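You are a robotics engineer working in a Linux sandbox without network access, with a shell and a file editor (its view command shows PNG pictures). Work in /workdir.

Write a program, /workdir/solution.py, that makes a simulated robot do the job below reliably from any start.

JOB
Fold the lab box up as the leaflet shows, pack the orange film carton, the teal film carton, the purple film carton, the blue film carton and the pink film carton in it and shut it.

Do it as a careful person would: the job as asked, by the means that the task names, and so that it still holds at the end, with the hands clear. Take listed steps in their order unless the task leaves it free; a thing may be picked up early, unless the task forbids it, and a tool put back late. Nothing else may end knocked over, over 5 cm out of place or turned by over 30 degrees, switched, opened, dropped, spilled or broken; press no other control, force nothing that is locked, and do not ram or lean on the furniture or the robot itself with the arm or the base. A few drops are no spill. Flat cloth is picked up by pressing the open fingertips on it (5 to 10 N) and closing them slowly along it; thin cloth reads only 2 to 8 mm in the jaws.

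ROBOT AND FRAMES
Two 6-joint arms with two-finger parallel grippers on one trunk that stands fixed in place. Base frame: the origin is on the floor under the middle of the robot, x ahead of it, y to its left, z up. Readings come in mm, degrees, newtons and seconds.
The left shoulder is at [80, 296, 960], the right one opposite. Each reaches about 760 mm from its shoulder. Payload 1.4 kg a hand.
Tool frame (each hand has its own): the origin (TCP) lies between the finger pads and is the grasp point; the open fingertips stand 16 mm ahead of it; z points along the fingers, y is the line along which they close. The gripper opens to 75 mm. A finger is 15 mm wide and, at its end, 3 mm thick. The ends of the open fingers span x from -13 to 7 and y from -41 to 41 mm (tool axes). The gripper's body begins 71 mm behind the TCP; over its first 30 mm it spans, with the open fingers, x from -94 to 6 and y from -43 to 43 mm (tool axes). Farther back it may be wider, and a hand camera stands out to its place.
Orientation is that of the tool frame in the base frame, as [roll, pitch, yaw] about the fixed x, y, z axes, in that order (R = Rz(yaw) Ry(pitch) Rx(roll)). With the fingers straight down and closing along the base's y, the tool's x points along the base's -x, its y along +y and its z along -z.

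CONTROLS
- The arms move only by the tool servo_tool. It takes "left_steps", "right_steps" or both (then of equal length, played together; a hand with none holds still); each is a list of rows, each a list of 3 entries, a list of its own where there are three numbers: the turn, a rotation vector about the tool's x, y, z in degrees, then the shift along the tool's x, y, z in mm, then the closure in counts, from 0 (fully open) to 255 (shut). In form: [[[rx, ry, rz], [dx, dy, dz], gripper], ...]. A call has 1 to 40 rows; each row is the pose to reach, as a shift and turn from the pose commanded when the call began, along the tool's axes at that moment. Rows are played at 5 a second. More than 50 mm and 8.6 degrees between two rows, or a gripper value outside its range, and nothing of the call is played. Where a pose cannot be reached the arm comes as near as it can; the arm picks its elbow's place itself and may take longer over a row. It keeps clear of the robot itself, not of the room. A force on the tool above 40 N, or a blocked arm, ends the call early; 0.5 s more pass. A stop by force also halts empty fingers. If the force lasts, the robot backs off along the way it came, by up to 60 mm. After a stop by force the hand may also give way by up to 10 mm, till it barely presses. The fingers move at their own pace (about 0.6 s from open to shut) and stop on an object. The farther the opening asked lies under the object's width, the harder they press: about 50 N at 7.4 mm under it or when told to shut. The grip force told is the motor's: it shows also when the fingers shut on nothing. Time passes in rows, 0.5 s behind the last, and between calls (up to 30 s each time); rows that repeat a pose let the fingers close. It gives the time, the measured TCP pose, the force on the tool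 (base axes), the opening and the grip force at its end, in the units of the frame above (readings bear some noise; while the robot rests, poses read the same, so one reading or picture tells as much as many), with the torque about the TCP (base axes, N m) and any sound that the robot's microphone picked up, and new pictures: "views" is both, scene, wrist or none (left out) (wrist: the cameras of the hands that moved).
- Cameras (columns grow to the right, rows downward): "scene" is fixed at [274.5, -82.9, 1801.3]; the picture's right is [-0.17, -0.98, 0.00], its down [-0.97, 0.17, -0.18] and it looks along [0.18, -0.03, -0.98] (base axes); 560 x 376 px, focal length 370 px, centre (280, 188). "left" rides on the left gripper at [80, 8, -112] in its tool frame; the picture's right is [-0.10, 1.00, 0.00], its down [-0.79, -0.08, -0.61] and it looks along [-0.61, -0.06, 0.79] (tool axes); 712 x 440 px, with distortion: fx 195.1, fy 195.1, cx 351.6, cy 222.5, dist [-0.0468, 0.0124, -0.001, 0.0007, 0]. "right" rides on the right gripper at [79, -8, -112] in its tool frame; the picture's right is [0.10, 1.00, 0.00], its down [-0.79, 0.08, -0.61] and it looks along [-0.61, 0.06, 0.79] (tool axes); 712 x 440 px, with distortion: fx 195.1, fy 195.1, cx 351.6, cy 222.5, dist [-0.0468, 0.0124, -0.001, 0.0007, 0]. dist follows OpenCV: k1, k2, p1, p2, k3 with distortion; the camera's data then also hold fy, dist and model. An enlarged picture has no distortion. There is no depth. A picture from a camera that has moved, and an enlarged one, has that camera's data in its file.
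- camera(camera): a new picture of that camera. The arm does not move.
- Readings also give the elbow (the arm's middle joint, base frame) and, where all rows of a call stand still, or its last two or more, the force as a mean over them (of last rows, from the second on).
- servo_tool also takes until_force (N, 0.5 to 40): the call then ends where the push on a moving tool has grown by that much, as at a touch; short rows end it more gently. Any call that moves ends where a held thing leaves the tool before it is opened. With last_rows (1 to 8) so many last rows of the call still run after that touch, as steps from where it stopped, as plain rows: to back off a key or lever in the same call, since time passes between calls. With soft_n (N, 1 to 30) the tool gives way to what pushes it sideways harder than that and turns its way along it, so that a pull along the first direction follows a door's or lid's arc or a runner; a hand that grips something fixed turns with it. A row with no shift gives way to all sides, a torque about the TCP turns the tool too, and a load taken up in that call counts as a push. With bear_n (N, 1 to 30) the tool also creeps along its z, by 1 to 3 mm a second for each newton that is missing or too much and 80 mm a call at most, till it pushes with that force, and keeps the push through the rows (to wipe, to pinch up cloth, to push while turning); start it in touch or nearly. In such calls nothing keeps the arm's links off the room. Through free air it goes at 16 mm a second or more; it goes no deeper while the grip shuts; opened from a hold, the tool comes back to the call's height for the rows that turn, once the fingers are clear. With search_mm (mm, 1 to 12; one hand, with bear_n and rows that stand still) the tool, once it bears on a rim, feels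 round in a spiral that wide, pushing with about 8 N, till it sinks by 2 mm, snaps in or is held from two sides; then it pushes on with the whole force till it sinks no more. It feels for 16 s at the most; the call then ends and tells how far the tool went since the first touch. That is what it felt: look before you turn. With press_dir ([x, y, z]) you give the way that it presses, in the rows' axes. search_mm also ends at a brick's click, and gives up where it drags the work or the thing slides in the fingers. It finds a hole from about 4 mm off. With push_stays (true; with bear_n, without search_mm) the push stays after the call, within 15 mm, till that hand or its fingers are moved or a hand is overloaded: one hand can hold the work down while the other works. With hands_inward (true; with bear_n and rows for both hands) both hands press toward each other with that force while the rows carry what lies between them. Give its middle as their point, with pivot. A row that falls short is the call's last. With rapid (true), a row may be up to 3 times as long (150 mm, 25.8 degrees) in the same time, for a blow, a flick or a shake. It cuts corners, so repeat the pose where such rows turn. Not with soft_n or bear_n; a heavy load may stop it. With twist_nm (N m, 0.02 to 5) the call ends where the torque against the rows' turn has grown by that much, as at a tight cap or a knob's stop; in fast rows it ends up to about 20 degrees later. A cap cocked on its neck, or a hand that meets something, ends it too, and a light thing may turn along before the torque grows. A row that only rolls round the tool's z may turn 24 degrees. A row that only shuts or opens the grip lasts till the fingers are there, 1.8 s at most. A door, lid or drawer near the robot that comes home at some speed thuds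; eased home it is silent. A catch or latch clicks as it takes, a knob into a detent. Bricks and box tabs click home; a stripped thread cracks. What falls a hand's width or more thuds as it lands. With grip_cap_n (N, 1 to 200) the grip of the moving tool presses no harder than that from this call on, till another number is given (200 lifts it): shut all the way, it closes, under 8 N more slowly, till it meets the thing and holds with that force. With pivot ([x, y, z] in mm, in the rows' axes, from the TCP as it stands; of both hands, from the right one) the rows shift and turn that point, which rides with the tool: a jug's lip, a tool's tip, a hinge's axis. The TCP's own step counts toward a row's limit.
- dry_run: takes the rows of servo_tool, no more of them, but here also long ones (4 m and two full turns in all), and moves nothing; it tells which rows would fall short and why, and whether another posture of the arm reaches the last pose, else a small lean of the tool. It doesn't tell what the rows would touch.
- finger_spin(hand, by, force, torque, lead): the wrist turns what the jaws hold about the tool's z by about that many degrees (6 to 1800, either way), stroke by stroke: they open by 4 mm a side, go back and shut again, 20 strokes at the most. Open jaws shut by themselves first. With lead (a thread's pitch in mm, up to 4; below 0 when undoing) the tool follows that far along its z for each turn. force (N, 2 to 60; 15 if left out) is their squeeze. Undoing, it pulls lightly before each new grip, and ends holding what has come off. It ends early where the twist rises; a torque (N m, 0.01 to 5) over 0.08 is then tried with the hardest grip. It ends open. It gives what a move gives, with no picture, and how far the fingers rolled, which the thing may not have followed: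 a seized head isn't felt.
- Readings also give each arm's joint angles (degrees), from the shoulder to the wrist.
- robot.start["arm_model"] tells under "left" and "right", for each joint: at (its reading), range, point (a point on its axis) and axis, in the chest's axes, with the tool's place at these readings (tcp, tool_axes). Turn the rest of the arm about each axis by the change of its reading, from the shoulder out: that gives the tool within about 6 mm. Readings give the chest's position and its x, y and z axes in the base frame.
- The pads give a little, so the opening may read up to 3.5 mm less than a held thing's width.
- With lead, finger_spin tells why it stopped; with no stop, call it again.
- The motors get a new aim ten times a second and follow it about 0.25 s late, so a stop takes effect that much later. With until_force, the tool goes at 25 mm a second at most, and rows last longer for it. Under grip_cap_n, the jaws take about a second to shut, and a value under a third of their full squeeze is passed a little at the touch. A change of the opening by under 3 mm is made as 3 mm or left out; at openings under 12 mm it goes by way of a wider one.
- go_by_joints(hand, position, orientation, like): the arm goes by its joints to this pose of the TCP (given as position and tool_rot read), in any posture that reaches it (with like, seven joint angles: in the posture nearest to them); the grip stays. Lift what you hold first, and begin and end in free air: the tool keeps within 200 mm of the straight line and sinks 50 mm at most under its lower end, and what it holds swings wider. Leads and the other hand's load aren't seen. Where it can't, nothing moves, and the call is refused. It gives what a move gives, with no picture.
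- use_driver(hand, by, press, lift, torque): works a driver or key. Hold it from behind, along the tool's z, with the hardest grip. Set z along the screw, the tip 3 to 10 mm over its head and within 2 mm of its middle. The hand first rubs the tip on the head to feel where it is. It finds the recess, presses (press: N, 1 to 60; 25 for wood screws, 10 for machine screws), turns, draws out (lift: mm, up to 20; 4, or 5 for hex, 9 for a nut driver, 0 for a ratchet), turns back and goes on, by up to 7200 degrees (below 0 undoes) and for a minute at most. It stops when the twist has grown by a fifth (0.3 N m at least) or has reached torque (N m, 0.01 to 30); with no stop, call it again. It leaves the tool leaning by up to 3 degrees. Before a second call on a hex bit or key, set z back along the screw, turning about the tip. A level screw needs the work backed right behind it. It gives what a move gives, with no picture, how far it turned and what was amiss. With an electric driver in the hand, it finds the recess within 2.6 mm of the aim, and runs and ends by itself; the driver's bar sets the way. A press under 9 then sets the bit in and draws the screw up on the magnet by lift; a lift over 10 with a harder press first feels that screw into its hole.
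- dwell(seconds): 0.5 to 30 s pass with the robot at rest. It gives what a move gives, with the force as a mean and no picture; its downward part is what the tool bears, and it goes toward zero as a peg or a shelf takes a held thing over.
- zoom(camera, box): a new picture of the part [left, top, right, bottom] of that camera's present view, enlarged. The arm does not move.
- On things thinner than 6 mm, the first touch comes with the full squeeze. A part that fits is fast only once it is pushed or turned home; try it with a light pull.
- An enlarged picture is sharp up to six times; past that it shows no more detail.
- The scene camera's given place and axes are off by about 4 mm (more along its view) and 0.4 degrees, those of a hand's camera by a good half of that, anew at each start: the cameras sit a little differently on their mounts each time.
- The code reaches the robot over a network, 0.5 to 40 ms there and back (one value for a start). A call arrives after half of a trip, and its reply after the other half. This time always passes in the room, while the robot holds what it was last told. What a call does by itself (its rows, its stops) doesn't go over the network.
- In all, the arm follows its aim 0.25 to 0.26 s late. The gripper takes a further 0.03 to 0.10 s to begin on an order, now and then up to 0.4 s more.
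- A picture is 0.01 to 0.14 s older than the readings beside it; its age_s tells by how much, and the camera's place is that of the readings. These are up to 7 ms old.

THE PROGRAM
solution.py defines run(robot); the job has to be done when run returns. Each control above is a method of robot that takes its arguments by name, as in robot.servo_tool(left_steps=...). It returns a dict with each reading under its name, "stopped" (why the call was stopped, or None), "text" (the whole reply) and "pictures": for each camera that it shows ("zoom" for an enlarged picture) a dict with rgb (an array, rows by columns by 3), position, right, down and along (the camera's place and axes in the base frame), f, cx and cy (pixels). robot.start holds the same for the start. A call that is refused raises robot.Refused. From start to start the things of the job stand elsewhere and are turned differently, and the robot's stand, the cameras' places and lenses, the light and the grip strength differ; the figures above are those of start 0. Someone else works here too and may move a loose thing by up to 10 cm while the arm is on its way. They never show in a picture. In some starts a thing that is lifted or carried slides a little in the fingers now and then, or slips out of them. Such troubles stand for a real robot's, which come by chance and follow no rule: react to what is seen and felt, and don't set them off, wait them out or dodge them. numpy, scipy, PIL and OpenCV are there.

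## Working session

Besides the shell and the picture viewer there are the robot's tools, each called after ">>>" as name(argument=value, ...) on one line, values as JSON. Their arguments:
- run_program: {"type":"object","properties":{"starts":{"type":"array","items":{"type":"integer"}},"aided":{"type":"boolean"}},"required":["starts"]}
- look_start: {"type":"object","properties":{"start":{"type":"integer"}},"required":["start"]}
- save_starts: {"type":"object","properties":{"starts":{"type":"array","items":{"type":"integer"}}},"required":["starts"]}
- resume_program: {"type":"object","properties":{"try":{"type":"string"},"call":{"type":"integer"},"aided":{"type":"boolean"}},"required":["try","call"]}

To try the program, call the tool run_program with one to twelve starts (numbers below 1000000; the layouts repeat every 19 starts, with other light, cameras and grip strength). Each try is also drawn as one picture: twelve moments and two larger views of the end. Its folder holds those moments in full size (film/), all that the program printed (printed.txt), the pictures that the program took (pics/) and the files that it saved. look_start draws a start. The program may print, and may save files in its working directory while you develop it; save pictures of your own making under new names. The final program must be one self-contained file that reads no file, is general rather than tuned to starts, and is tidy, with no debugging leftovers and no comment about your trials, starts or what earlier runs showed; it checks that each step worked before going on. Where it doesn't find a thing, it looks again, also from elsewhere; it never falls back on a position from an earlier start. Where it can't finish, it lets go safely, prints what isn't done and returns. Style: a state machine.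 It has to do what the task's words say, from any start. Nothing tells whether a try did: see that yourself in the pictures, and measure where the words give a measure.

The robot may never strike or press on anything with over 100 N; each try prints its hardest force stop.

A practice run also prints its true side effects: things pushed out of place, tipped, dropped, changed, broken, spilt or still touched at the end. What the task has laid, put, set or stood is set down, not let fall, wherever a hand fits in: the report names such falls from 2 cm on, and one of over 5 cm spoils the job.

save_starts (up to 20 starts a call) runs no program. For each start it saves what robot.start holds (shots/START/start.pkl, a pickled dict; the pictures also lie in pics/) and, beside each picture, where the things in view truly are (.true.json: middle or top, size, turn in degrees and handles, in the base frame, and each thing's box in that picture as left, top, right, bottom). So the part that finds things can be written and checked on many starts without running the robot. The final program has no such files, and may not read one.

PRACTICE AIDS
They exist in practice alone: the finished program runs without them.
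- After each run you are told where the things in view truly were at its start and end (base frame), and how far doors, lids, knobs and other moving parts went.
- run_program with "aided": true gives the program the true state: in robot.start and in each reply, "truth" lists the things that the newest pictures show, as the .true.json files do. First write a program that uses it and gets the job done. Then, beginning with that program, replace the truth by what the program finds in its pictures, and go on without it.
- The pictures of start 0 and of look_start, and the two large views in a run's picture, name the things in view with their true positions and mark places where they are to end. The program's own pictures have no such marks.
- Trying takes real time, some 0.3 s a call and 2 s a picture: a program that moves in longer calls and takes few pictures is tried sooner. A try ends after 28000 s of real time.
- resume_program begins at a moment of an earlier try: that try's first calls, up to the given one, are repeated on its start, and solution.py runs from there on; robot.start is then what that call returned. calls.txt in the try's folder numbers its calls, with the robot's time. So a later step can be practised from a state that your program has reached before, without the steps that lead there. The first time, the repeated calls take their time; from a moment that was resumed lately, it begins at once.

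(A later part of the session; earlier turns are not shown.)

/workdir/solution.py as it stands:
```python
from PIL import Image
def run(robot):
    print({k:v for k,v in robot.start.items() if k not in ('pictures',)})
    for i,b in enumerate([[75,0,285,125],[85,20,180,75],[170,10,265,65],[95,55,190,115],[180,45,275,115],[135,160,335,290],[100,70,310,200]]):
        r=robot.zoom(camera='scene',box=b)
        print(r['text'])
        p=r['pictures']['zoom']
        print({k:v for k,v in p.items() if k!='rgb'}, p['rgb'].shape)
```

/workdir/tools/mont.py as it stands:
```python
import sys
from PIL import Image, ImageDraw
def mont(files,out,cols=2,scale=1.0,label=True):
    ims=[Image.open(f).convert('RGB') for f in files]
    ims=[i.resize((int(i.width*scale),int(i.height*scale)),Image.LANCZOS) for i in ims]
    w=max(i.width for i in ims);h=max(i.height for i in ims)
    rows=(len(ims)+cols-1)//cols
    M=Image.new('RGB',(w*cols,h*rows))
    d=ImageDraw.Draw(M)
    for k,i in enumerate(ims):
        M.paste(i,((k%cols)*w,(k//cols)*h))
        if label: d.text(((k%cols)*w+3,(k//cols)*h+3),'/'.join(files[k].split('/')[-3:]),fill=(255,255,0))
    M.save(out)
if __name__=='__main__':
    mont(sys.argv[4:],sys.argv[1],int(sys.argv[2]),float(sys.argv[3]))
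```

View /workdir/view/a.png

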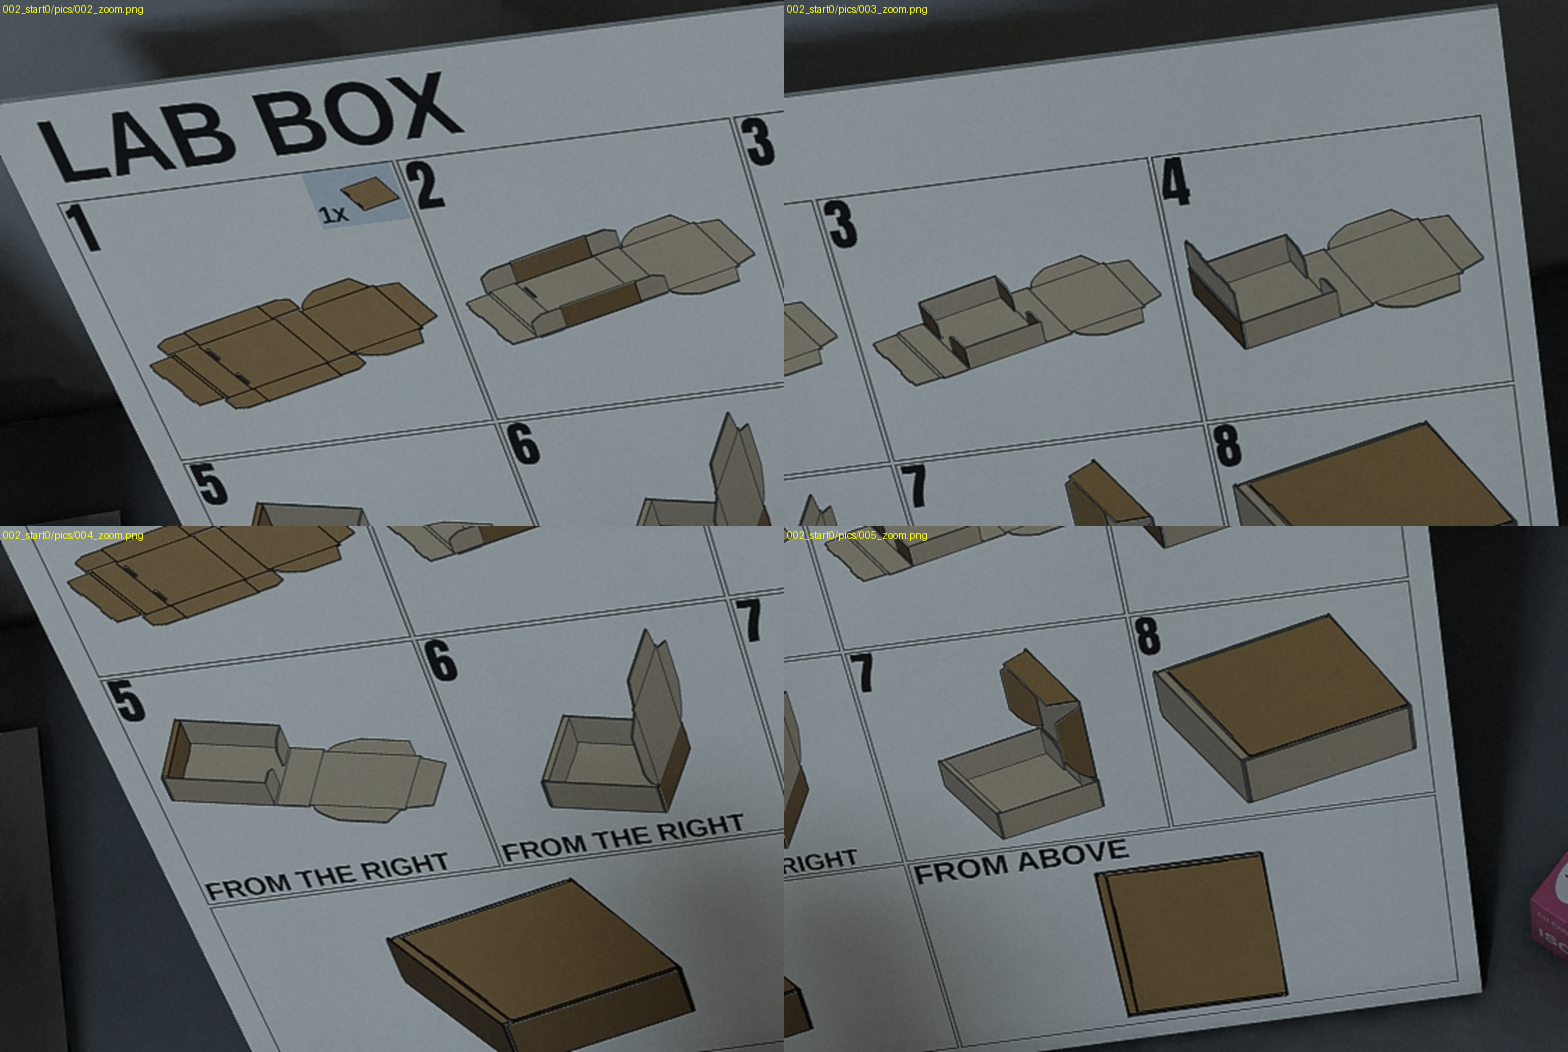

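View /workdir/view/b.png

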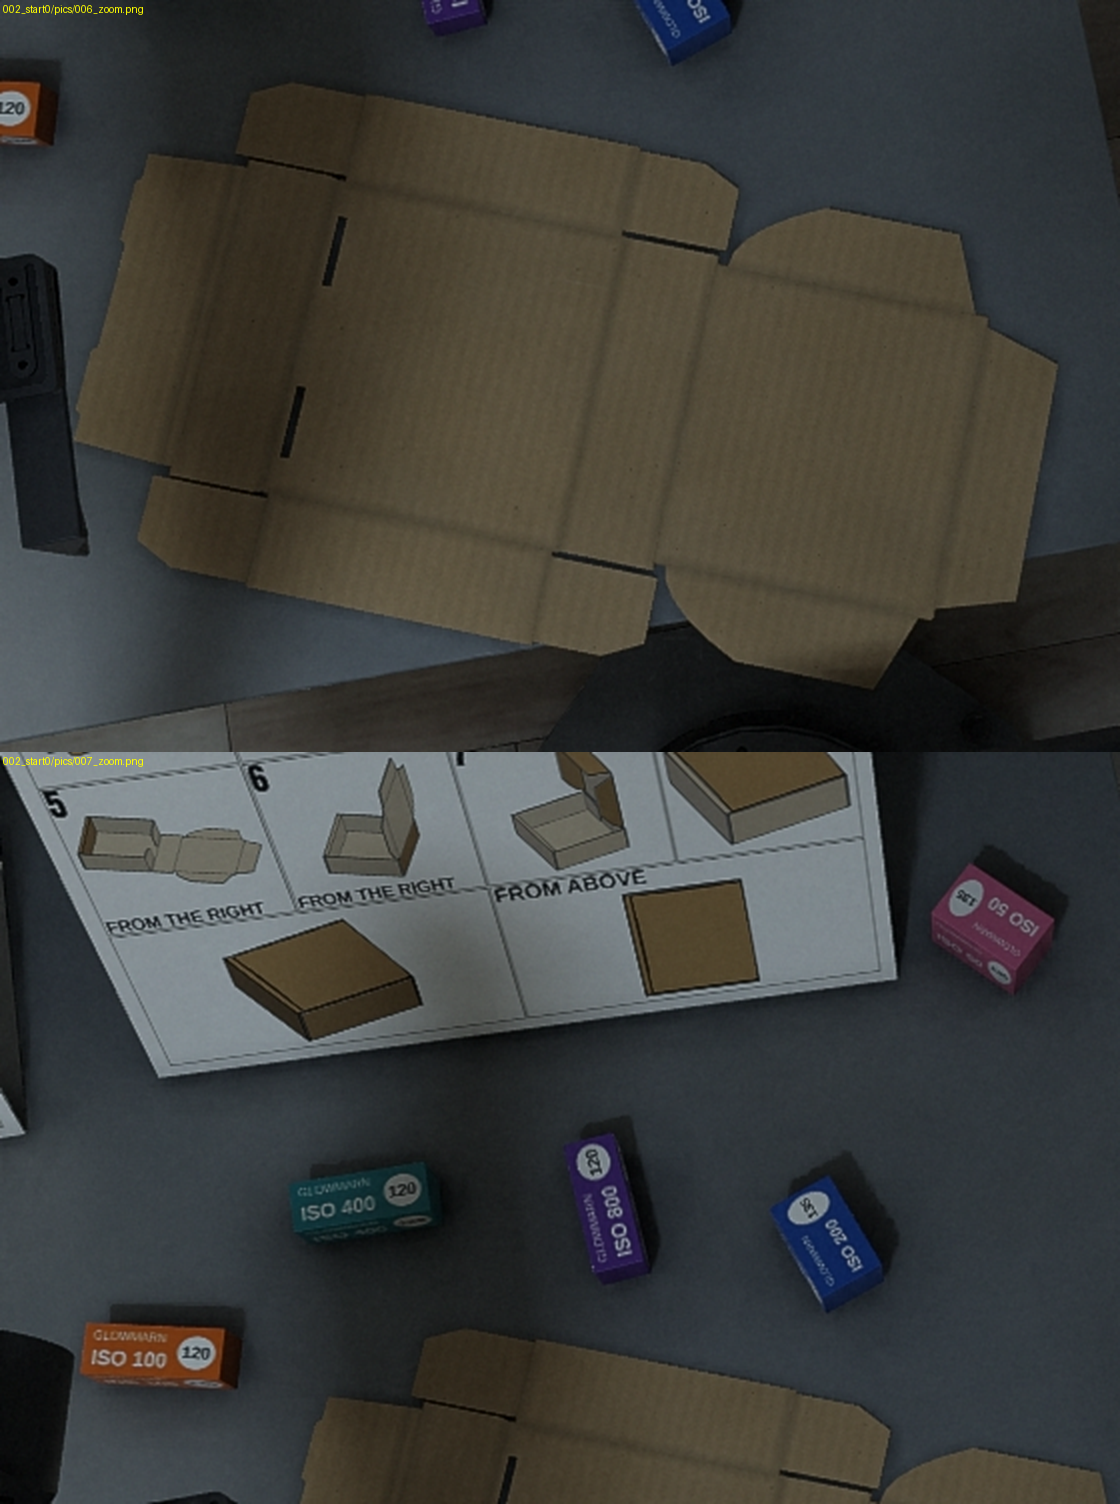

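```bash
cd /workdir && python3 tools/mont.py view/a.png 3 1 $(for i in 0 1 2 3 4 5 6 7 8; do echo shots/$i/pics/000_scene.png; done); python3 tools/mont.py view/b.png 3 1 $(for i in 9 10 11 12 13 14 15 16 17 18; do echo shots/$i/pics/000_scene.png; done)
python3 - <<'EOF'
import json,pickle
for i in range(19):
    th={}
    for c in ('scene','left','right'):
        for t in json.load(open(f'/workdir/shots/{i}/pics/000_{c}.true.json'))['things']: th[t['name']]=t
    s=pickle.load(open(f'/workdir/shots/{i}/start.pkl','rb'))
    b=th['lab box']
    print(i,b['centre'],b['size'],b['yaw'],th['lab box inside']['size'],'chest',s['chest position'],'L',s['left_position'],'R',s['right_position'], 'cam',s['pictures']['scene']['position'],s['pictures']['scene']['f'])
    print('    ',[(n.split()[0],[int(v) for v in t['centre']],int(t['size'][0]),int(t['size'][1]),int(t['yaw'])) for n,t in th.items() if 'carton' in n], [n for n in th if 'lab box' not in n and 'carton' not in n])
print(list(th))
EOF
```

```text
0 [394.0, 88.0, 741.0] [163.0, 153.0, 3.0] 159.0 [136.0, 116.0] chest [0.1, -0.1, 959.9] L [320.6, 230.7, 1014.7] R [352.6, -485.3, 951.2] cam [ 274.5  -82.9 1801.3] 370.0
     [('orange', [564, 309, 754], 75, 28, -103), ('teal', [630, 189, 754], 75, 28, -91), ('purple', [604, 58, 754], 75, 28, 5), ('blue', [562, -58, 758], 58, 37, 20), ('pink', [727, -179, 758], 58, 37, 44)] []
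1 [362.0, -31.0, 741.0] [163.0, 153.0, 3.0] 170.0 [136.0, 116.0] chest [-0.0, -0.0, 960.2] L [272.3, 450.0, 991.2] R [252.0, -473.3, 994.0] cam [ 157.   -70.1 1822. ] 430.0
     [('orange', [397, 204, 754], 75, 28, -136), ('teal', [584, 69, 754], 75, 28, 102), ('purple', [585, -30, 754], 75, 28, -62), ('blue', [531, -116, 758], 58, 37, -18), ('pink', [530, -267, 758], 58, 37, 175)] ['green-taped lens', 'green-dotted cap', 'yellow-dotted cap', 'grey lens cup', 'blue-taped lens', 'white-taped lens', 'blue-dotted cap', 'yellow-taped lens']
2 [422.0, -67.0, 741.0] [163.0, 153.0, 3.0] 167.0 [136.0, 116.0] chest [0.1, -0.1, 960.1] L [271.0, 450.3, 999.6] R [254.3, -475.0, 1010.2] cam [ -20.8  -60.8 2137.9] 516.5
     [('orange', [570, 229, 754], 75, 28, -51), ('teal', [655, 147, 754], 75, 28, 85), ('purple', [631, 19, 754], 75, 28, 16), ('blue', [611, -170, 758], 58, 37, -50), ('pink', [720, -283, 758], 58, 37, -173)] ['green-dotted cap', 'green-taped lens', 'grey lens cup', 'yellow-dotted cap', 'blue-taped lens', 'white-taped lens', 'blue-dotted cap']
3 [376.0, -61.0, 741.0] [163.0, 153.0, 3.0] 152.0 [136.0, 116.0] chest [0.1, 0.1, 960.0] L [257.9, 91.8, 1002.8] R [350.3, -178.2, 949.8] cam [ 248.2   25.2 1752.4] 453.9
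     [('orange', [604, 83, 754], 75, 28, 18), ('teal', [483, 250, 754], 75, 28, 126), ('purple', [548, -154, 754], 75, 28, 103), ('blue', [506, -279, 758], 58, 37, -110), ('pink', [624, -52, 758], 58, 37, 89)] []
4 [332.0, 152.0, 741.0] [163.0, 153.0, 3.0] -179.0 [136.0, 116.0] chest [-0.0, 0.0, 960.0] L [306.2, 129.8, 949.6] R [345.0, -497.7, 952.7] cam [ -14.  -433.1 1661.2] 411.2
     [('orange', [531, 87, 754], 75, 28, 21), ('teal', [627, 211, 754], 75, 28, -11), ('purple', [522, 15, 754], 75, 28, -11), ('blue', [504, -87, 758], 58, 37, -10), ('pink', [524, -216, 758], 58, 37, 40)] []
5 [328.0, 95.0, 741.0] [163.0, 153.0, 3.0] 176.0 [136.0, 116.0] chest [0.2, -0.0, 960.1] L [353.5, 178.3, 950.5] R [294.0, -155.3, 1015.0] cam [ 136.9   -8.8 1710.2] 435.8
     [('orange', [562, 38, 754], 75, 28, 94), ('teal', [519, -58, 754], 75, 28, 64), ('purple', [525, 155, 754], 75, 28, 114), ('blue', [514, -151, 758], 58, 37, -91), ('pink', [354, -290, 758], 58, 37, -5)] []
6 [313.0, 24.0, 741.0] [163.0, 153.0, 3.0] 175.0 [136.0, 116.0] chest [0.0, 0.0, 960.0] L [312.3, 538.8, 951.3] R [359.0, -161.2, 950.0] cam [ 165.7  173.3 1848.9] 485.1
     [('orange', [551, 254, 754], 75, 28, -63), ('teal', [584, 156, 754], 75, 28, 174), ('purple', [489, 42, 754], 75, 28, 46), ('blue', [552, -253, 758], 58, 37, 40), ('pink', [502, -74, 758], 58, 37, 38)] ['green-taped lens', 'blue-taped lens', 'white-taped lens', 'grey lens cup', 'yellow-taped lens', 'green-dotted cap']
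7 [327.0, 110.0, 741.0] [163.0, 153.0, 3.0] -168.0 [136.0, 116.0] chest [-0.1, -0.1, 960.0] L [347.5, 269.1, 948.9] R [323.7, -72.4, 950.0] cam [ 178.1  234.4 1721.2] 407.6
     [('orange', [585, 394, 754], 75, 28, 154), ('teal', [626, 60, 754], 75, 28, -79), ('purple', [541, 175, 754], 75, 28, 90), ('blue', [546, 16, 758], 58, 37, -84), ('pink', [519, 98, 758], 58, 37, 169)] []
8 [332.0, 26.0, 741.0] [163.0, 153.0, 3.0] 173.0 [136.0, 116.0] chest [-0.1, 0.1, 959.9] L [299.1, 147.3, 1002.2] R [350.6, -492.0, 951.7] cam [  71.8  -76.  1799.8] 506.6
     [('orange', [370, 309, 754], 75, 28, 34), ('teal', [511, 356, 754], 75, 28, -177), ('purple', [538, 54, 754], 75, 28, -69), ('blue', [502, -155, 758], 58, 37, -170), ('pink', [510, -221, 758], 58, 37, 180)] []
9 [292.0, -72.0, 741.0] [163.0, 153.0, 3.0] 142.0 [136.0, 116.0] chest [-0.0, 0.1, 959.9] L [262.1, 467.4, 974.3] R [358.7, -159.7, 949.7] cam [  60.1  245.7 1800.6] 516.5
     [('orange', [465, 285, 754], 75, 28, -122), ('teal', [530, 81, 754], 75, 28, -98), ('purple', [446, 164, 754], 75, 28, 44), ('blue', [499, -98, 758], 58, 37, 1), ('pink', [461, -169, 758], 58, 37, 158)] ['green-taped lens', 'green-dotted cap', 'yellow-dotted cap', 'grey lens cup', 'blue-taped lens']
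10 [353.0, 98.0, 741.0] [163.0, 153.0, 3.0] 151.0 [136.0, 116.0] chest [-0.0, 0.0, 960.1] L [310.3, 129.3, 991.0] R [271.5, -456.9, 967.8] cam [-351.4 1395.9 2304.8] 516.5
     [('orange', [599, 272, 754], 75, 28, -149), ('teal', [549, 80, 754], 75, 28, 125), ('purple', [490, -67, 754], 75, 28, 142), ('blue', [481, -166, 758], 58, 37, 169), ('pink', [554, -253, 758], 58, 37, 166)] []
11 [339.0, 134.0, 741.0] [163.0, 153.0, 3.0] 163.0 [136.0, 116.0] chest [0.1, 0.0, 959.9] L [280.9, 180.8, 1024.9] R [266.3, -48.5, 949.8] cam [   6.7  737.4 1822.8] 516.5
     [('orange', [676, 296, 754], 75, 28, -43), ('teal', [559, 257, 754], 75, 28, -35), ('purple', [563, 90, 754], 75, 28, 139), ('blue', [486, -100, 758], 58, 37, -145), ('pink', [454, -192, 758], 58, 37, 140)] []
12 [414.0, -13.0, 741.0] [163.0, 153.0, 3.0] 174.0 [136.0, 116.0] chest [0.1, -0.3, 959.8] L [341.6, 196.5, 949.7] R [306.4, -125.7, 950.4] cam [ 300.1 -162.3 1713.9] 394.2
     [('orange', [643, 248, 754], 75, 28, 26), ('teal', [616, -1, 754], 75, 28, 43), ('purple', [565, 201, 754], 75, 28, -82), ('blue', [587, 91, 758], 58, 37, -44), ('pink', [645, -114, 758], 58, 37, -165)] []
13 [344.0, 214.0, 741.0] [163.0, 153.0, 3.0] -173.0 [136.0, 116.0] chest [0.2, 0.1, 959.9] L [308.6, 244.5, 998.1] R [295.5, -411.7, 946.5] cam [ 152.5 -198.6 1794.8] 516.5
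     [('orange', [551, 400, 754], 75, 28, 104), ('teal', [559, 214, 754], 75, 28, -109), ('purple', [533, -38, 754], 75, 28, 22), ('blue', [426, -185, 758], 58, 37, 164), ('pink', [520, -145, 758], 58, 37, 70)] []
14 [308.0, 26.0, 741.0] [163.0, 153.0, 3.0] 161.0 [136.0, 116.0] chest [-0.1, 0.2, 960.1] L [359.3, 160.2, 949.8] R [267.5, -454.1, 988.6] cam [  -8.1 -115.2 1725.2] 516.5
     [('orange', [526, 178, 754], 75, 28, 161), ('teal', [524, -42, 754], 75, 28, -97), ('purple', [462, 332, 754], 75, 28, 165), ('blue', [510, -135, 758], 58, 37, 142), ('pink', [598, -271, 758], 58, 37, 32)] []
15 [301.0, 6.0, 741.0] [163.0, 153.0, 3.0] -167.0 [136.0, 116.0] chest [0.0, 0.0, 960.0] L [297.0, 155.8, 989.9] R [291.2, -160.3, 971.3] cam [  57.8  105.3 2119.2] 516.5
     [('orange', [490, 275, 754], 75, 28, -97), ('teal', [542, 130, 754], 75, 28, -90), ('purple', [508, -42, 754], 75, 28, -28), ('blue', [536, -143, 758], 58, 37, -37), ('pink', [593, -268, 758], 58, 37, 38)] []
16 [308.0, 1.0, 741.0] [163.0, 153.0, 3.0] -161.0 [136.0, 116.0] chest [-0.1, -0.1, 959.9] L [314.7, 116.4, 948.8] R [293.2, -559.1, 952.1] cam [ 116.6 -282.7 1770.1] 516.5
     [('orange', [442, 168, 754], 75, 28, -90), ('teal', [546, 31, 754], 75, 28, -67), ('purple', [549, -65, 754], 75, 28, 73), ('blue', [540, -246, 758], 58, 37, 4), ('pink', [543, -338, 758], 58, 37, 111)] []
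17 [349.0, 66.0, 741.0] [163.0, 153.0, 3.0] -173.0 [136.0, 116.0] chest [-0.0, -0.2, 960.0] L [309.8, 116.9, 950.5] R [266.2, -459.2, 984.2] cam [-782.2 1997.  2195.3] 516.5
     [('orange', [577, 151, 754], 75, 28, -70), ('teal', [582, 30, 754], 75, 28, -98), ('purple', [520, 50, 754], 75, 28, -84), ('blue', [550, -120, 758], 58, 37, -85), ('pink', [518, -232, 758], 58, 37, 179)] []
18 [350.0, -60.0, 741.0] [163.0, 153.0, 3.0] 163.0 [136.0, 116.0] chest [-0.1, -0.1, 960.1] L [311.4, 113.2, 950.8] R [309.0, -537.7, 952.5] cam [ 102.1  119.  1747.2] 498.4
     [('orange', [502, 275, 754], 75, 28, 11), ('teal', [492, 148, 754], 75, 28, -36), ('purple', [585, -269, 754], 75, 28, -175), ('blue', [547, -58, 758], 58, 37, -26), ('pink', [540, -157, 758], 58, 37, -168)] []
['lab box', 'orange film carton', 'lab box inside', 'teal film carton', 'purple film carton', 'blue film carton', 'pink film carton', 'lab box right front ear', 'lab box inner wall', 'lab box wall top', 'lab box front wall', 'lab box right side', 'lab box left front ear', 'lab box lid flap', 'lab box left side', 'lab box right back ear']
```

View /workdir/view/a.png

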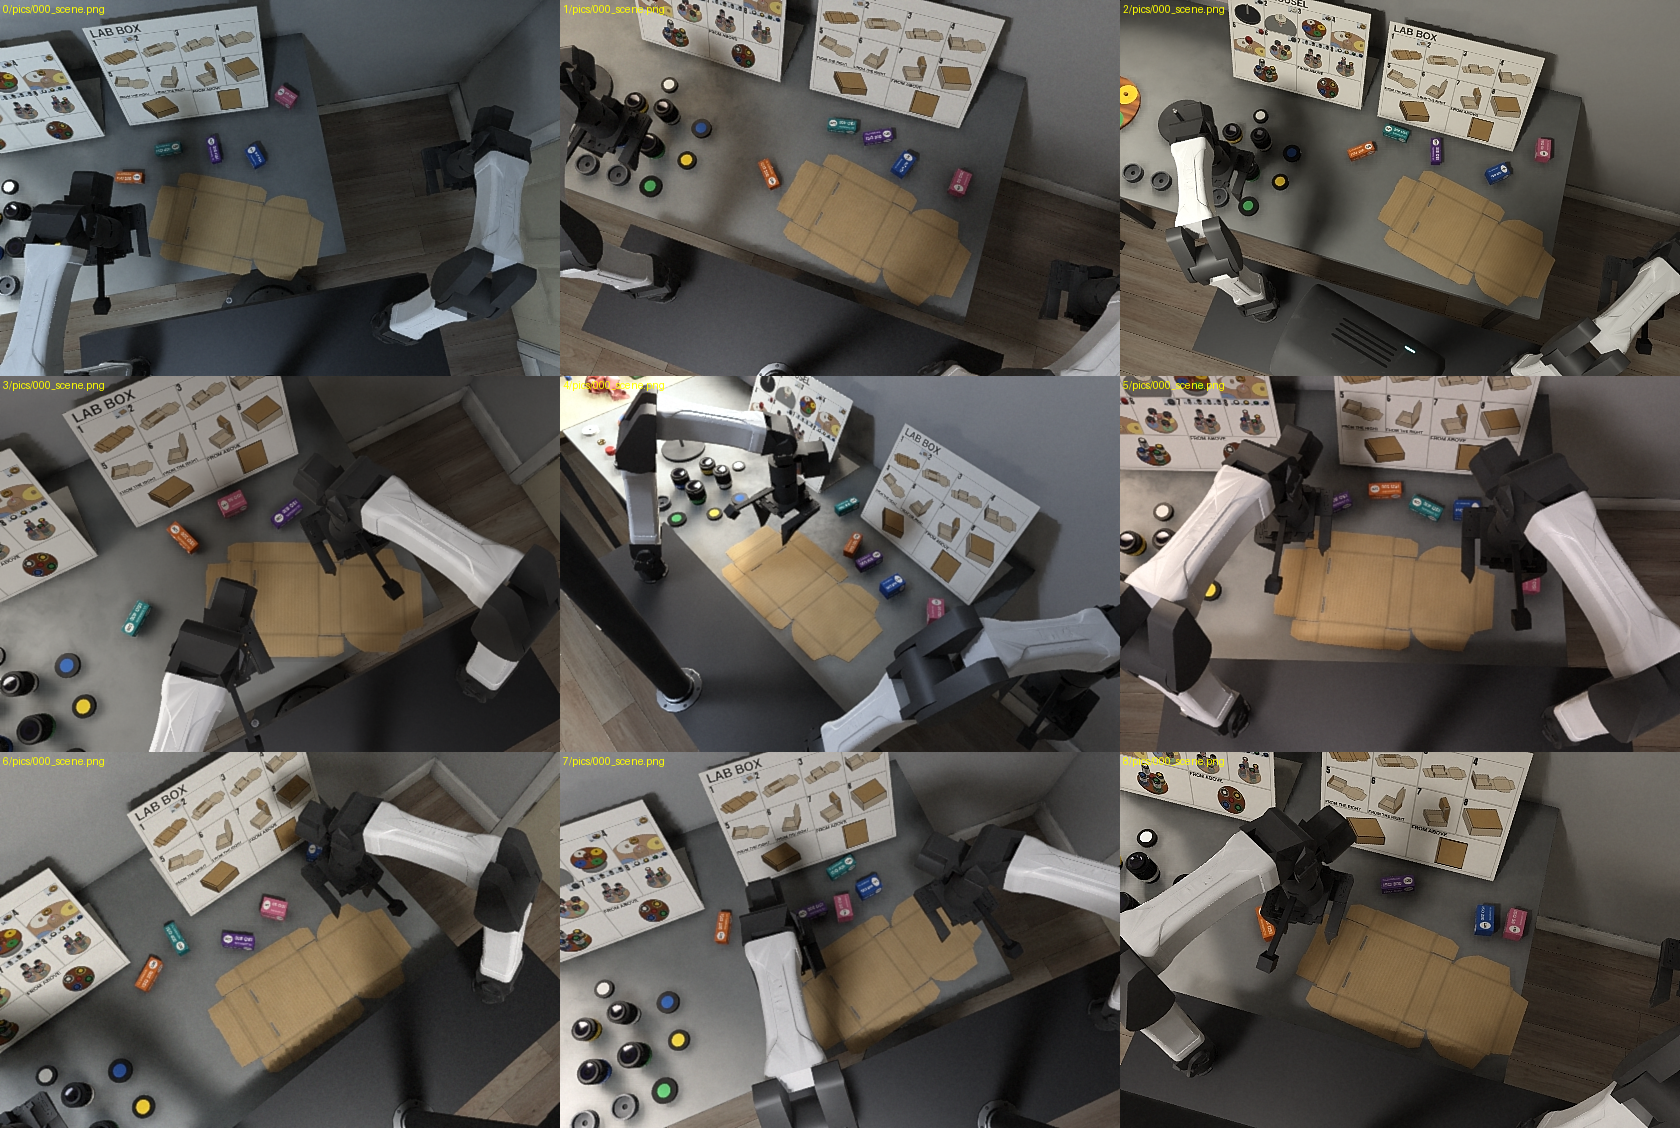

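View /workdir/view/b.png

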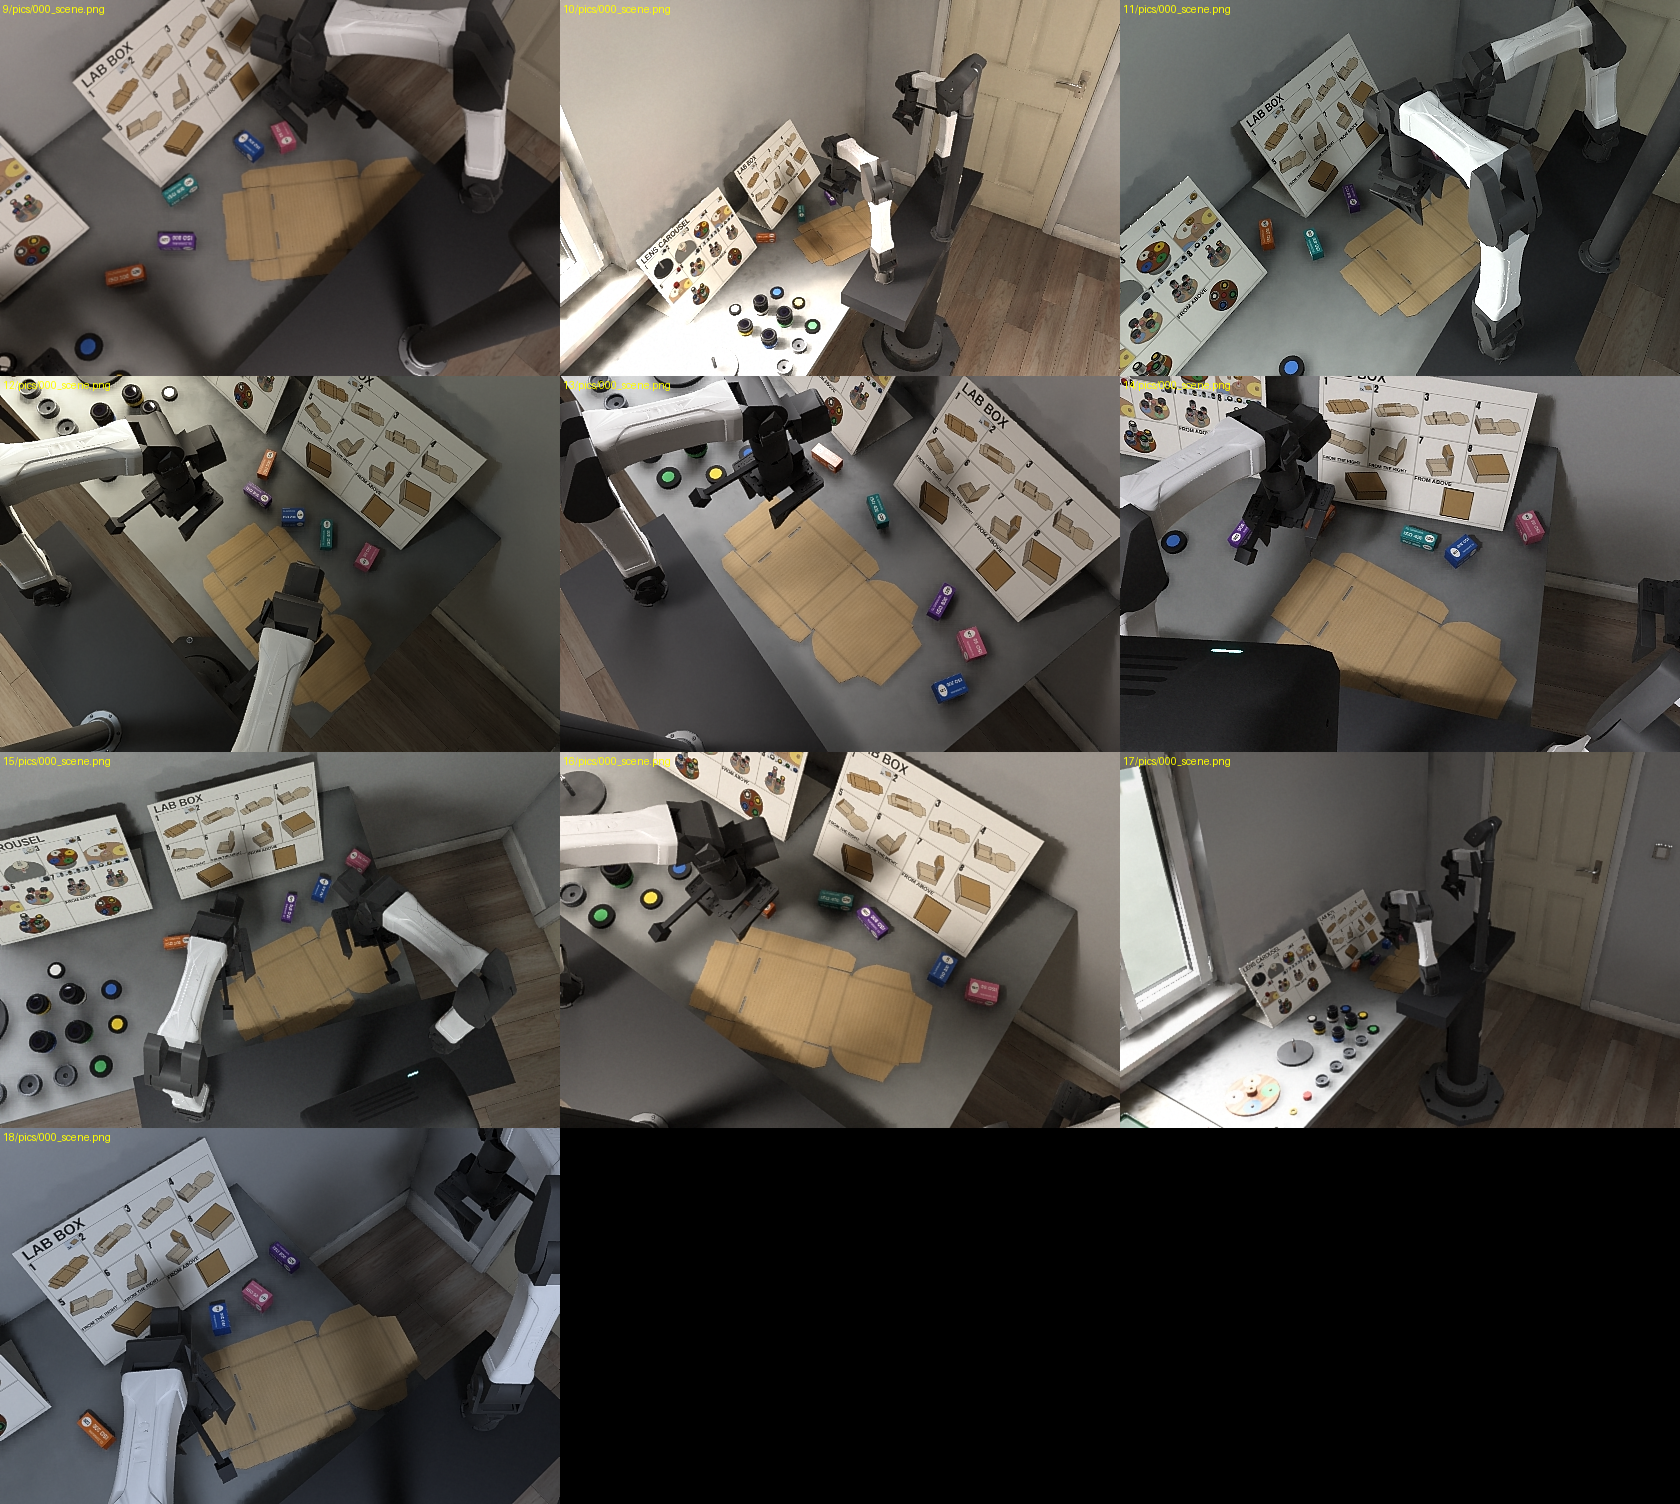

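```bash
cd /workdir && python3 - <<'EOF'
import json,pickle,numpy as np,collections
acc=collections.defaultdict(lambda:collections.defaultdict(list))
for i in range(19):
    th={}
    for c in ('scene','left','right'):
        for t in json.load(open(f'/workdir/shots/{i}/pics/000_{c}.true.json'))['things']: th[t['name']]=t
    b=th['lab box']; a=np.radians(b['yaw']); R=np.array([[np.cos(a),-np.sin(a),0],[np.sin(a),np.cos(a),0],[0,0,1]]); c=np.array(b['centre'])
    for n,t in th.items():
        if 'lab box' in n:
            for k in ('centre','pivot','top'):
                if k in t: acc[n][k].append(R.T@(np.array(t[k])-c))
            if 'handles' in t: acc[n]['h'].append(R.T@(np.array(t['handles'][0])-c))
            if 'axis' in t: acc[n]['axis'].append(R.T@np.array(t['axis']))
            if 'shut_open' in t: acc[n]['so'].append(np.array(t['shut_open']))
np.set_printoptions(precision=1,suppress=True)
for n in acc:
    print(n,len(list(acc[n].values())[0]),{k:np.mean(v,0).round(1).tolist() for k,v in acc[n].items()})
for i in range(0,19):
    s=pickle.load(open(f'/workdir/shots/{i}/start.pkl','rb'))
    from scipy.spatial.transform import Rotation as Ro
    out=[]
    for h in ('left','right'):
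        p=s['pictures'][h]; R=Ro.from_euler('xyz',s[h+'_tool_rot'],degrees=True).as_matrix()
        out+=[R.T@(p['position']-s[h+'_position']),(R.T@p['along']*100),p['f'],p['cx'],p['cy'],p['rgb'].shape]
    print(i,*out, p.get('dist'),p.get('model'))
print(s.keys(),p.keys())
EOF
```

```text
lab box 19 {'centre': [0.0, 0.0, 0.0]}
lab box inside 19 {'top': [0.0, 1.7, 2.0]}
lab box right front ear 13 {'centre': [105.6, -102.5, 0.0], 'pivot': [106.1, -73.2, 0.0], 'h': [101.4, -125.2, 0.0], 'axis': [-1.0, -0.0, 0.0], 'so': [90.0, 0.0]}
lab box right side 12 {'centre': [105.6, -0.1, 0.0], 'pivot': [81.6, -0.2, 0.0], 'axis': [0.0, -1.0, 0.0], 'so': [90.0, 0.0]}
lab box front wall 13 {'centre': [-0.1, -101.0, 0.0], 'pivot': [0.1, -76.7, 0.0], 'axis': [-1.0, -0.0, 0.0], 'so': [90.0, 0.0]}
lab box wall top 13 {'centre': [0.1, -128.2, 0.0], 'pivot': [0.1, -124.6, 0.0], 'axis': [-1.0, -0.0, 0.0], 'so': [90.0, 0.0]}
lab box inner wall 13 {'centre': [0.1, -155.3, 0.0], 'pivot': [0.1, -131.6, 0.0], 'h': [0.1, -170.8, 0.0], 'axis': [-1.0, -0.0, 0.0], 'so': [90.0, 0.0]}
lab box right back ear 11 {'centre': [105.6, 100.1, 0.0], 'pivot': [106.2, 73.1, 0.0], 'h': [101.4, 120.6, 0.0], 'axis': [1.0, 0.0, 0.0], 'so': [90.0, 0.0]}
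lab box left front ear 11 {'centre': [-105.5, -102.6, 0.0], 'pivot': [-106.3, -73.3, 0.0], 'h': [-95.8, -125.2, 0.0], 'axis': [-1.0, -0.0, 0.0], 'so': [90.0, 0.0]}
lab box back wall 14 {'centre': [-0.1, 100.7, 0.0], 'pivot': [-0.1, 76.5, 0.0], 'axis': [1.0, -0.0, 0.0], 'so': [90.0, 0.0]}
lab box left side 12 {'centre': [-105.7, 0.0, 0.0], 'pivot': [-81.5, 0.2, 0.0], 'axis': [-0.0, 1.0, 0.0], 'so': [90.0, 0.0]}
lab box lid flap 10 {'centre': [-0.2, 286.9, 0.0], 'pivot': [-0.3, 267.6, 0.0], 'h': [-0.2, 299.6, 0.0], 'axis': [1.0, 0.0, 0.0], 'so': [90.0, 0.0]}
lab box right lid wing 6 {'centre': [95.4, 199.0, 0.0], 'pivot': [76.8, 196.1, 0.0], 'h': [109.1, 210.2, 0.0], 'axis': [-0.0, -1.0, 0.0], 'so': [90.0, 0.0]}
lab box left back ear 7 {'centre': [-105.6, 100.2, 0.0], 'pivot': [-106.5, 73.1, 0.0], 'h': [-96.3, 120.8, 0.0], 'axis': [1.0, 0.0, 0.0], 'so': [90.0, 0.0]}
lab box lid 7 {'centre': [-0.2, 196.3, 0.0], 'pivot': [-0.1, 124.2, 0.0], 'axis': [1.0, 0.0, 0.0], 'so': [90.0, 0.0]}
lab box left lid wing 3 {'centre': [-95.9, 198.8, 0.0], 'pivot': [-77.5, 196.2, 0.0], 'h': [-109.8, 209.8, 0.0], 'axis': [-0.0, 1.0, 0.0], 'so': [90.0, 0.0]}
0 [  80.1    6.6 -110.7] [-61.  -6.  79.] 195.1 351.6 222.5 (440, 712, 3) [  81.1   -7.  -112.5] [-60.9   6.1  79.1] 195.1 351.6 222.5 (440, 712, 3) [-0.  0. -0.  0.  0.] radial
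1 [  80.2    6.9 -110.9] [-60.9  -6.   79.1] 195.1 351.6 222.5 (440, 712, 3) [  81.    -7.2 -112.4] [-60.8   5.9  79.1] 195.1 351.6 222.5 (440, 712, 3) [-0.  0. -0.  0.  0.] radial
2 [  79.9    6.6 -110.9] [-60.8  -5.8  79.2] 195.1 351.6 222.5 (440, 712, 3) [  81.    -7.5 -112.3] [-60.8   6.1  79.1] 195.1 351.6 222.5 (440, 712, 3) [-0.  0. -0.  0.  0.] radial
3 [  80.2    6.8 -111.2] [-60.9  -5.9  79.1] 195.1 351.6 222.5 (440, 712, 3) [  81.1   -7.4 -112.5] [-61.   6.  79.] 195.1 351.6 222.5 (440, 712, 3) [-0.  0. -0.  0.  0.] radial
4 [  80.1    6.5 -110.9] [-60.9  -5.7  79.1] 195.1 351.6 222.5 (440, 712, 3) [  81.    -7.3 -112.5] [-60.9   6.1  79. ] 195.1 351.6 222.5 (440, 712, 3) [-0.  0. -0.  0.  0.] radial
5 [  80.4    6.8 -111. ] [-61.1  -6.   79. ] 195.1 351.6 222.5 (440, 712, 3) [  81.1   -7.6 -112.4] [-61.1   5.9  79. ] 195.1 351.6 222.5 (440, 712, 3) [-0.  0. -0.  0.  0.] radial
6 [  80.1    6.8 -110.9] [-60.9  -5.9  79.1] 195.1 351.6 222.5 (440, 712, 3) [  81.    -7.1 -112.5] [-60.8   6.   79.2] 195.1 351.6 222.5 (440, 712, 3) [-0.  0. -0.  0.  0.] radial
7 [  80.1    6.6 -110.7] [-60.9  -6.1  79. ] 195.1 351.6 222.5 (440, 712, 3) [  81.4   -7.  -112.5] [-60.9   5.7  79.1] 195.1 351.6 222.5 (440, 712, 3) [-0.  0. -0.  0.  0.] radial
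8 [  79.9    6.7 -111.1] [-61.   -6.2  79. ] 195.1 351.6 222.5 (440, 712, 3) [  81.3   -6.8 -112.2] [-61.1   5.7  78.9] 195.1 351.6 222.5 (440, 712, 3) [-0.  0. -0.  0.  0.] radial
9 [  80.     6.8 -111.2] [-60.9  -6.   79.1] 195.1 351.6 222.5 (440, 712, 3) [  80.9   -7.2 -112.6] [-60.9   6.   79.1] 195.1 351.6 222.5 (440, 712, 3) [-0.  0. -0.  0.  0.] radial
10 [  80.3    7.  -110.8] [-61.   -5.9  79. ] 195.1 351.6 222.5 (440, 712, 3) [  80.9   -7.5 -112.6] [-61.    6.2  79. ] 195.1 351.6 222.5 (440, 712, 3) [-0.  0. -0.  0.  0.] radial
11 [  80.2    6.9 -110.8] [-60.9  -5.9  79.1] 195.1 351.6 222.5 (440, 712, 3) [  80.9   -7.3 -112.2] [-61.1   6.   79. ] 195.1 351.6 222.5 (440, 712, 3) [-0.  0. -0.  0.  0.] radial
12 [  80.3    6.8 -110.9] [-61.1  -5.9  78.9] 195.1 351.6 222.5 (440, 712, 3) [  81.2   -7.6 -112.4] [-61.    6.1  79. ] 195.1 351.6 222.5 (440, 712, 3) [-0.  0. -0.  0.  0.] radial
13 [  80.4    6.6 -111.1] [-61.1  -5.9  79. ] 195.1 351.6 222.5 (440, 712, 3) [  81.3   -7.3 -112.3] [-61.1   6.   78.9] 195.1 351.6 222.5 (440, 712, 3) [-0.  0. -0.  0.  0.] radial
14 [  80.2    6.7 -110.9] [-61.  -6.  79.] 195.1 351.6 222.5 (440, 712, 3) [  80.9   -7.3 -112.2] [-61.    5.9  79. ] 195.1 351.6 222.5 (440, 712, 3) [-0.  0. -0.  0.  0.] radial
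15 [  80.2    6.4 -110.7] [-61.  -6.  79.] 195.1 351.6 222.5 (440, 712, 3) [  80.9   -7.4 -112.6] [-61.   6.  79.] 195.1 351.6 222.5 (440, 712, 3) [-0.  0. -0.  0.  0.] radial
16 [  80.3    7.1 -111. ] [-60.9  -6.1  79.1] 195.1 351.6 222.5 (440, 712, 3) [  81.    -7.2 -112.3] [-60.9   5.9  79.1] 195.1 351.6 222.5 (440, 712, 3) [-0.  0. -0.  0.  0.] radial
17 [  80.3    6.6 -111. ] [-61.   -5.8  79. ] 195.1 351.6 222.5 (440, 712, 3) [  81.1   -7.1 -112.2] [-61.1   6.   78.9] 195.1 351.6 222.5 (440, 712, 3) [-0.  0. -0.  0.  0.] radial
18 [  79.8    6.7 -110.6] [-60.8  -6.   79.2] 195.1 351.6 222.5 (440, 712, 3) [  81.    -7.3 -112.5] [-60.8   5.8  79.2] 195.1 351.6 222.5 (440, 712, 3) [-0.  0. -0.  0.  0.] radial
dict_keys(['stopped', 'text', 'time_s', 'left_position', 'left_tool_rot', 'left_contact_force', 'left_wrist_torque', 'left_opening', 'left_grip_force', 'left_joint angles', 'left_elbow', 'right_position', 'right_tool_rot', 'right_contact_force', 'right_wrist_torque', 'right_opening', 'right_grip_force', 'right_joint angles', 'right_elbow', 'chest position', 'chest axes', 'pictures', 'arm_model']) dict_keys(['position', 'right', 'down', 'along', 'f', 'cx', 'cy', 'fy', 'dist', 'model', 'age_s', 'rgb'])
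```

View /workdir/runs/002_start0/film.png

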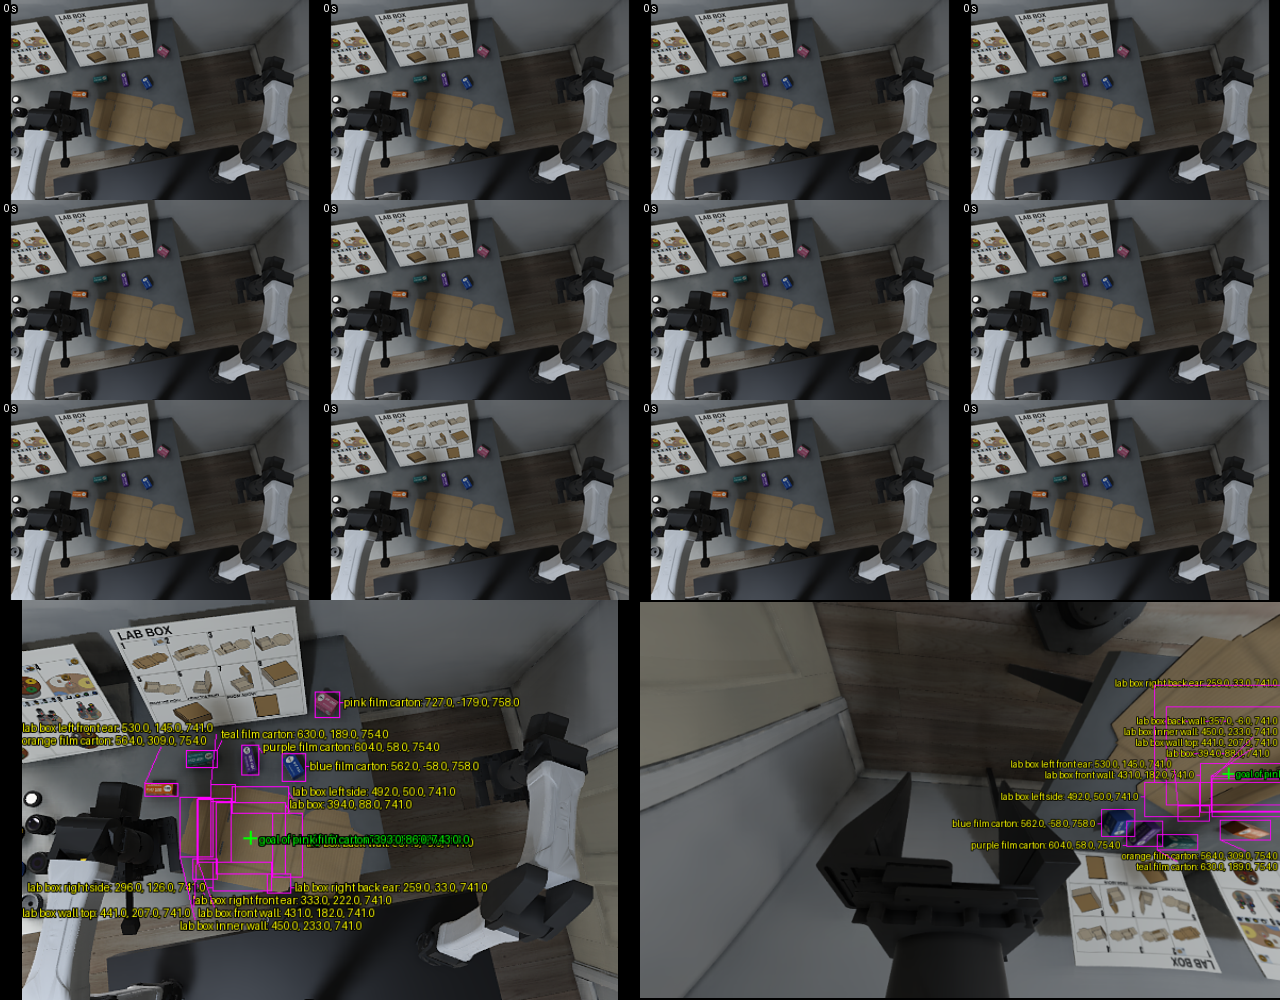

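```bash
cd /workdir && mkdir -p src && cat > src/lib0.py <<'EOF'
import numpy as np, pickle, time, os
from scipy.spatial.transform import Rotation as Rot
np.set_printoptions(precision=1,suppress=True,linewidth=200)
def pose(R,p):
    T=np.eye(4);T[:3,:3]=R;T[:3,3]=p;return T
def rot(ax,d): return Rot.from_euler(ax,d,degrees=True).as_matrix()
DOWN=np.diag([-1.,1,-1])
def reading(r,h): return pose(rot('xyz',r[h+'_tool_rot']),r[h+'_position'])
def rv(R): return Rot.from_matrix(R).as_rotvec(degrees=True)
def interp(A,B,s):
    return pose(A[:3,:3]@Rot.from_rotvec(rv(A[:3,:3].T@B[:3,:3])*s,degrees=True).as_matrix(),A[:3,3]*(1-s)+B[:3,3]*s)
class Bot:
    def __init__(s,robot):
        s.r=robot;s.last=robot.start
        s.cmd={h:reading(s.last,h) for h in('left','right')}
        s.g={h:0 for h in s.cmd}
        s.log=[]
    def move(s,goal,g={},step=30,deg=7,hold=0,**kw):
        n=1
        for h,T in goal.items():
            n=max(n,int(np.ceil(np.linalg.norm(T[:3,3]-s.cmd[h][:3,3])/step)),int(np.ceil(np.linalg.norm(rv(T[:3,:3].T@s.cmd[h][:3,:3]))/deg)))
        s.g.update(g)
        P={h:[interp(s.cmd[h],T,(i+1)/n) for i in range(n)]+[T]*hold for h,T in goal.items()}
        for k in range(0,n+hold,40):
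            a={}
            for h in P:
                I=np.linalg.inv(s.cmd[h])
                a[h+'_steps']=[[rv((I@T)[:3,:3]).tolist(),(I@T)[:3,3].tolist(),s.g[h]] for T in P[h][k:k+40]]
                s.cmd[h]=P[h][k:k+40][-1]
            s.last=s.r.servo_tool(**a,**kw)
        s.log.append((dict(s.cmd),s.last))
        for h in goal:
            T=reading(s.last,h)
            print(h,'t',s.last['time_s'],'cmd',s.cmd[h][:3,3],'err',T[:3,3]-s.cmd[h][:3,3],rv(T[:3,:3]@s.cmd[h][:3,:3].T),'F',s.last[h+'_contact_force'],'q',s.last[h+'_joint angles'],s.last['stopped'])
        return s.last
EOF
cat > src/e1.py <<'EOF'
def run(robot):
    print(os.getcwd(),os.listdir('.'),os.cpu_count())
    t0=time.time()
    b=Bot(robot)
    r=b.move({'left':pose(DOWN,[300,450,1000]),'right':pose(DOWN,[300,-450,1000])})
    print(r['text'])
    Z=[]
    p=robot.start['pictures']['scene']
    def proj(X):
        d=np.array(X)-p['position'];return np.array([d@p['right'],d@p['down']])/(d@p['along'])*p['f']+[p['cx'],p['cy']]
    bx=[t for t in robot.start['truth'] if t['name']=='lab box'][0]
    B=pose(rot('z',bx['yaw']-180),bx['centre'])
    for X in (-70,70):
        for Y in (110,-60,-220):
            u=proj((B@[X,Y,0,1])[:3]); Z.append(robot.zoom(camera='scene',box=[int(u[0]-56),int(u[1]-38),int(u[0]+56),int(u[1]+38)]))
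    print(Z[-1].keys(), len(Z[-1].get('truth',[])))
    print('real',time.time()-t0)
    for h,sg in (('left',1),('right',-1)):
        for (X,Y,H,yaw,tx,ty) in [(0,0,200,0,0,0),(0,0,120,0,0,0),(0,0,60,0,0,0),(100,0,100,0,0,0),(100,100*sg,100,0,0,0),(0,80*sg,100,-60*sg,0,0),(0,80*sg,100,60*sg,0,0),(0,100*sg,100,90*sg,0,0),(0,50*sg,100,0,-30*sg,0),(0,50*sg,100,0,30*sg,0),(60,0,100,0,0,-30),(60,0,100,0,0,20),(0,0,200,0,0,0)]:
            T=B@pose(rot('x',tx)@rot('y',ty)@rot('z',yaw)@DOWN,[X,Y,H])
            r=b.move({h:T},hold=2,views='wrist')
        print(r['text'])
        b.move({h:pose(DOWN,[300,450*sg,1000])})
        print('real',time.time()-t0)
    pickle.dump((b.log,Z,robot.start),open('log.pkl','wb'))
EOF
cat src/lib0.py src/e1.py > solution.py
```

```text
(no output)
```

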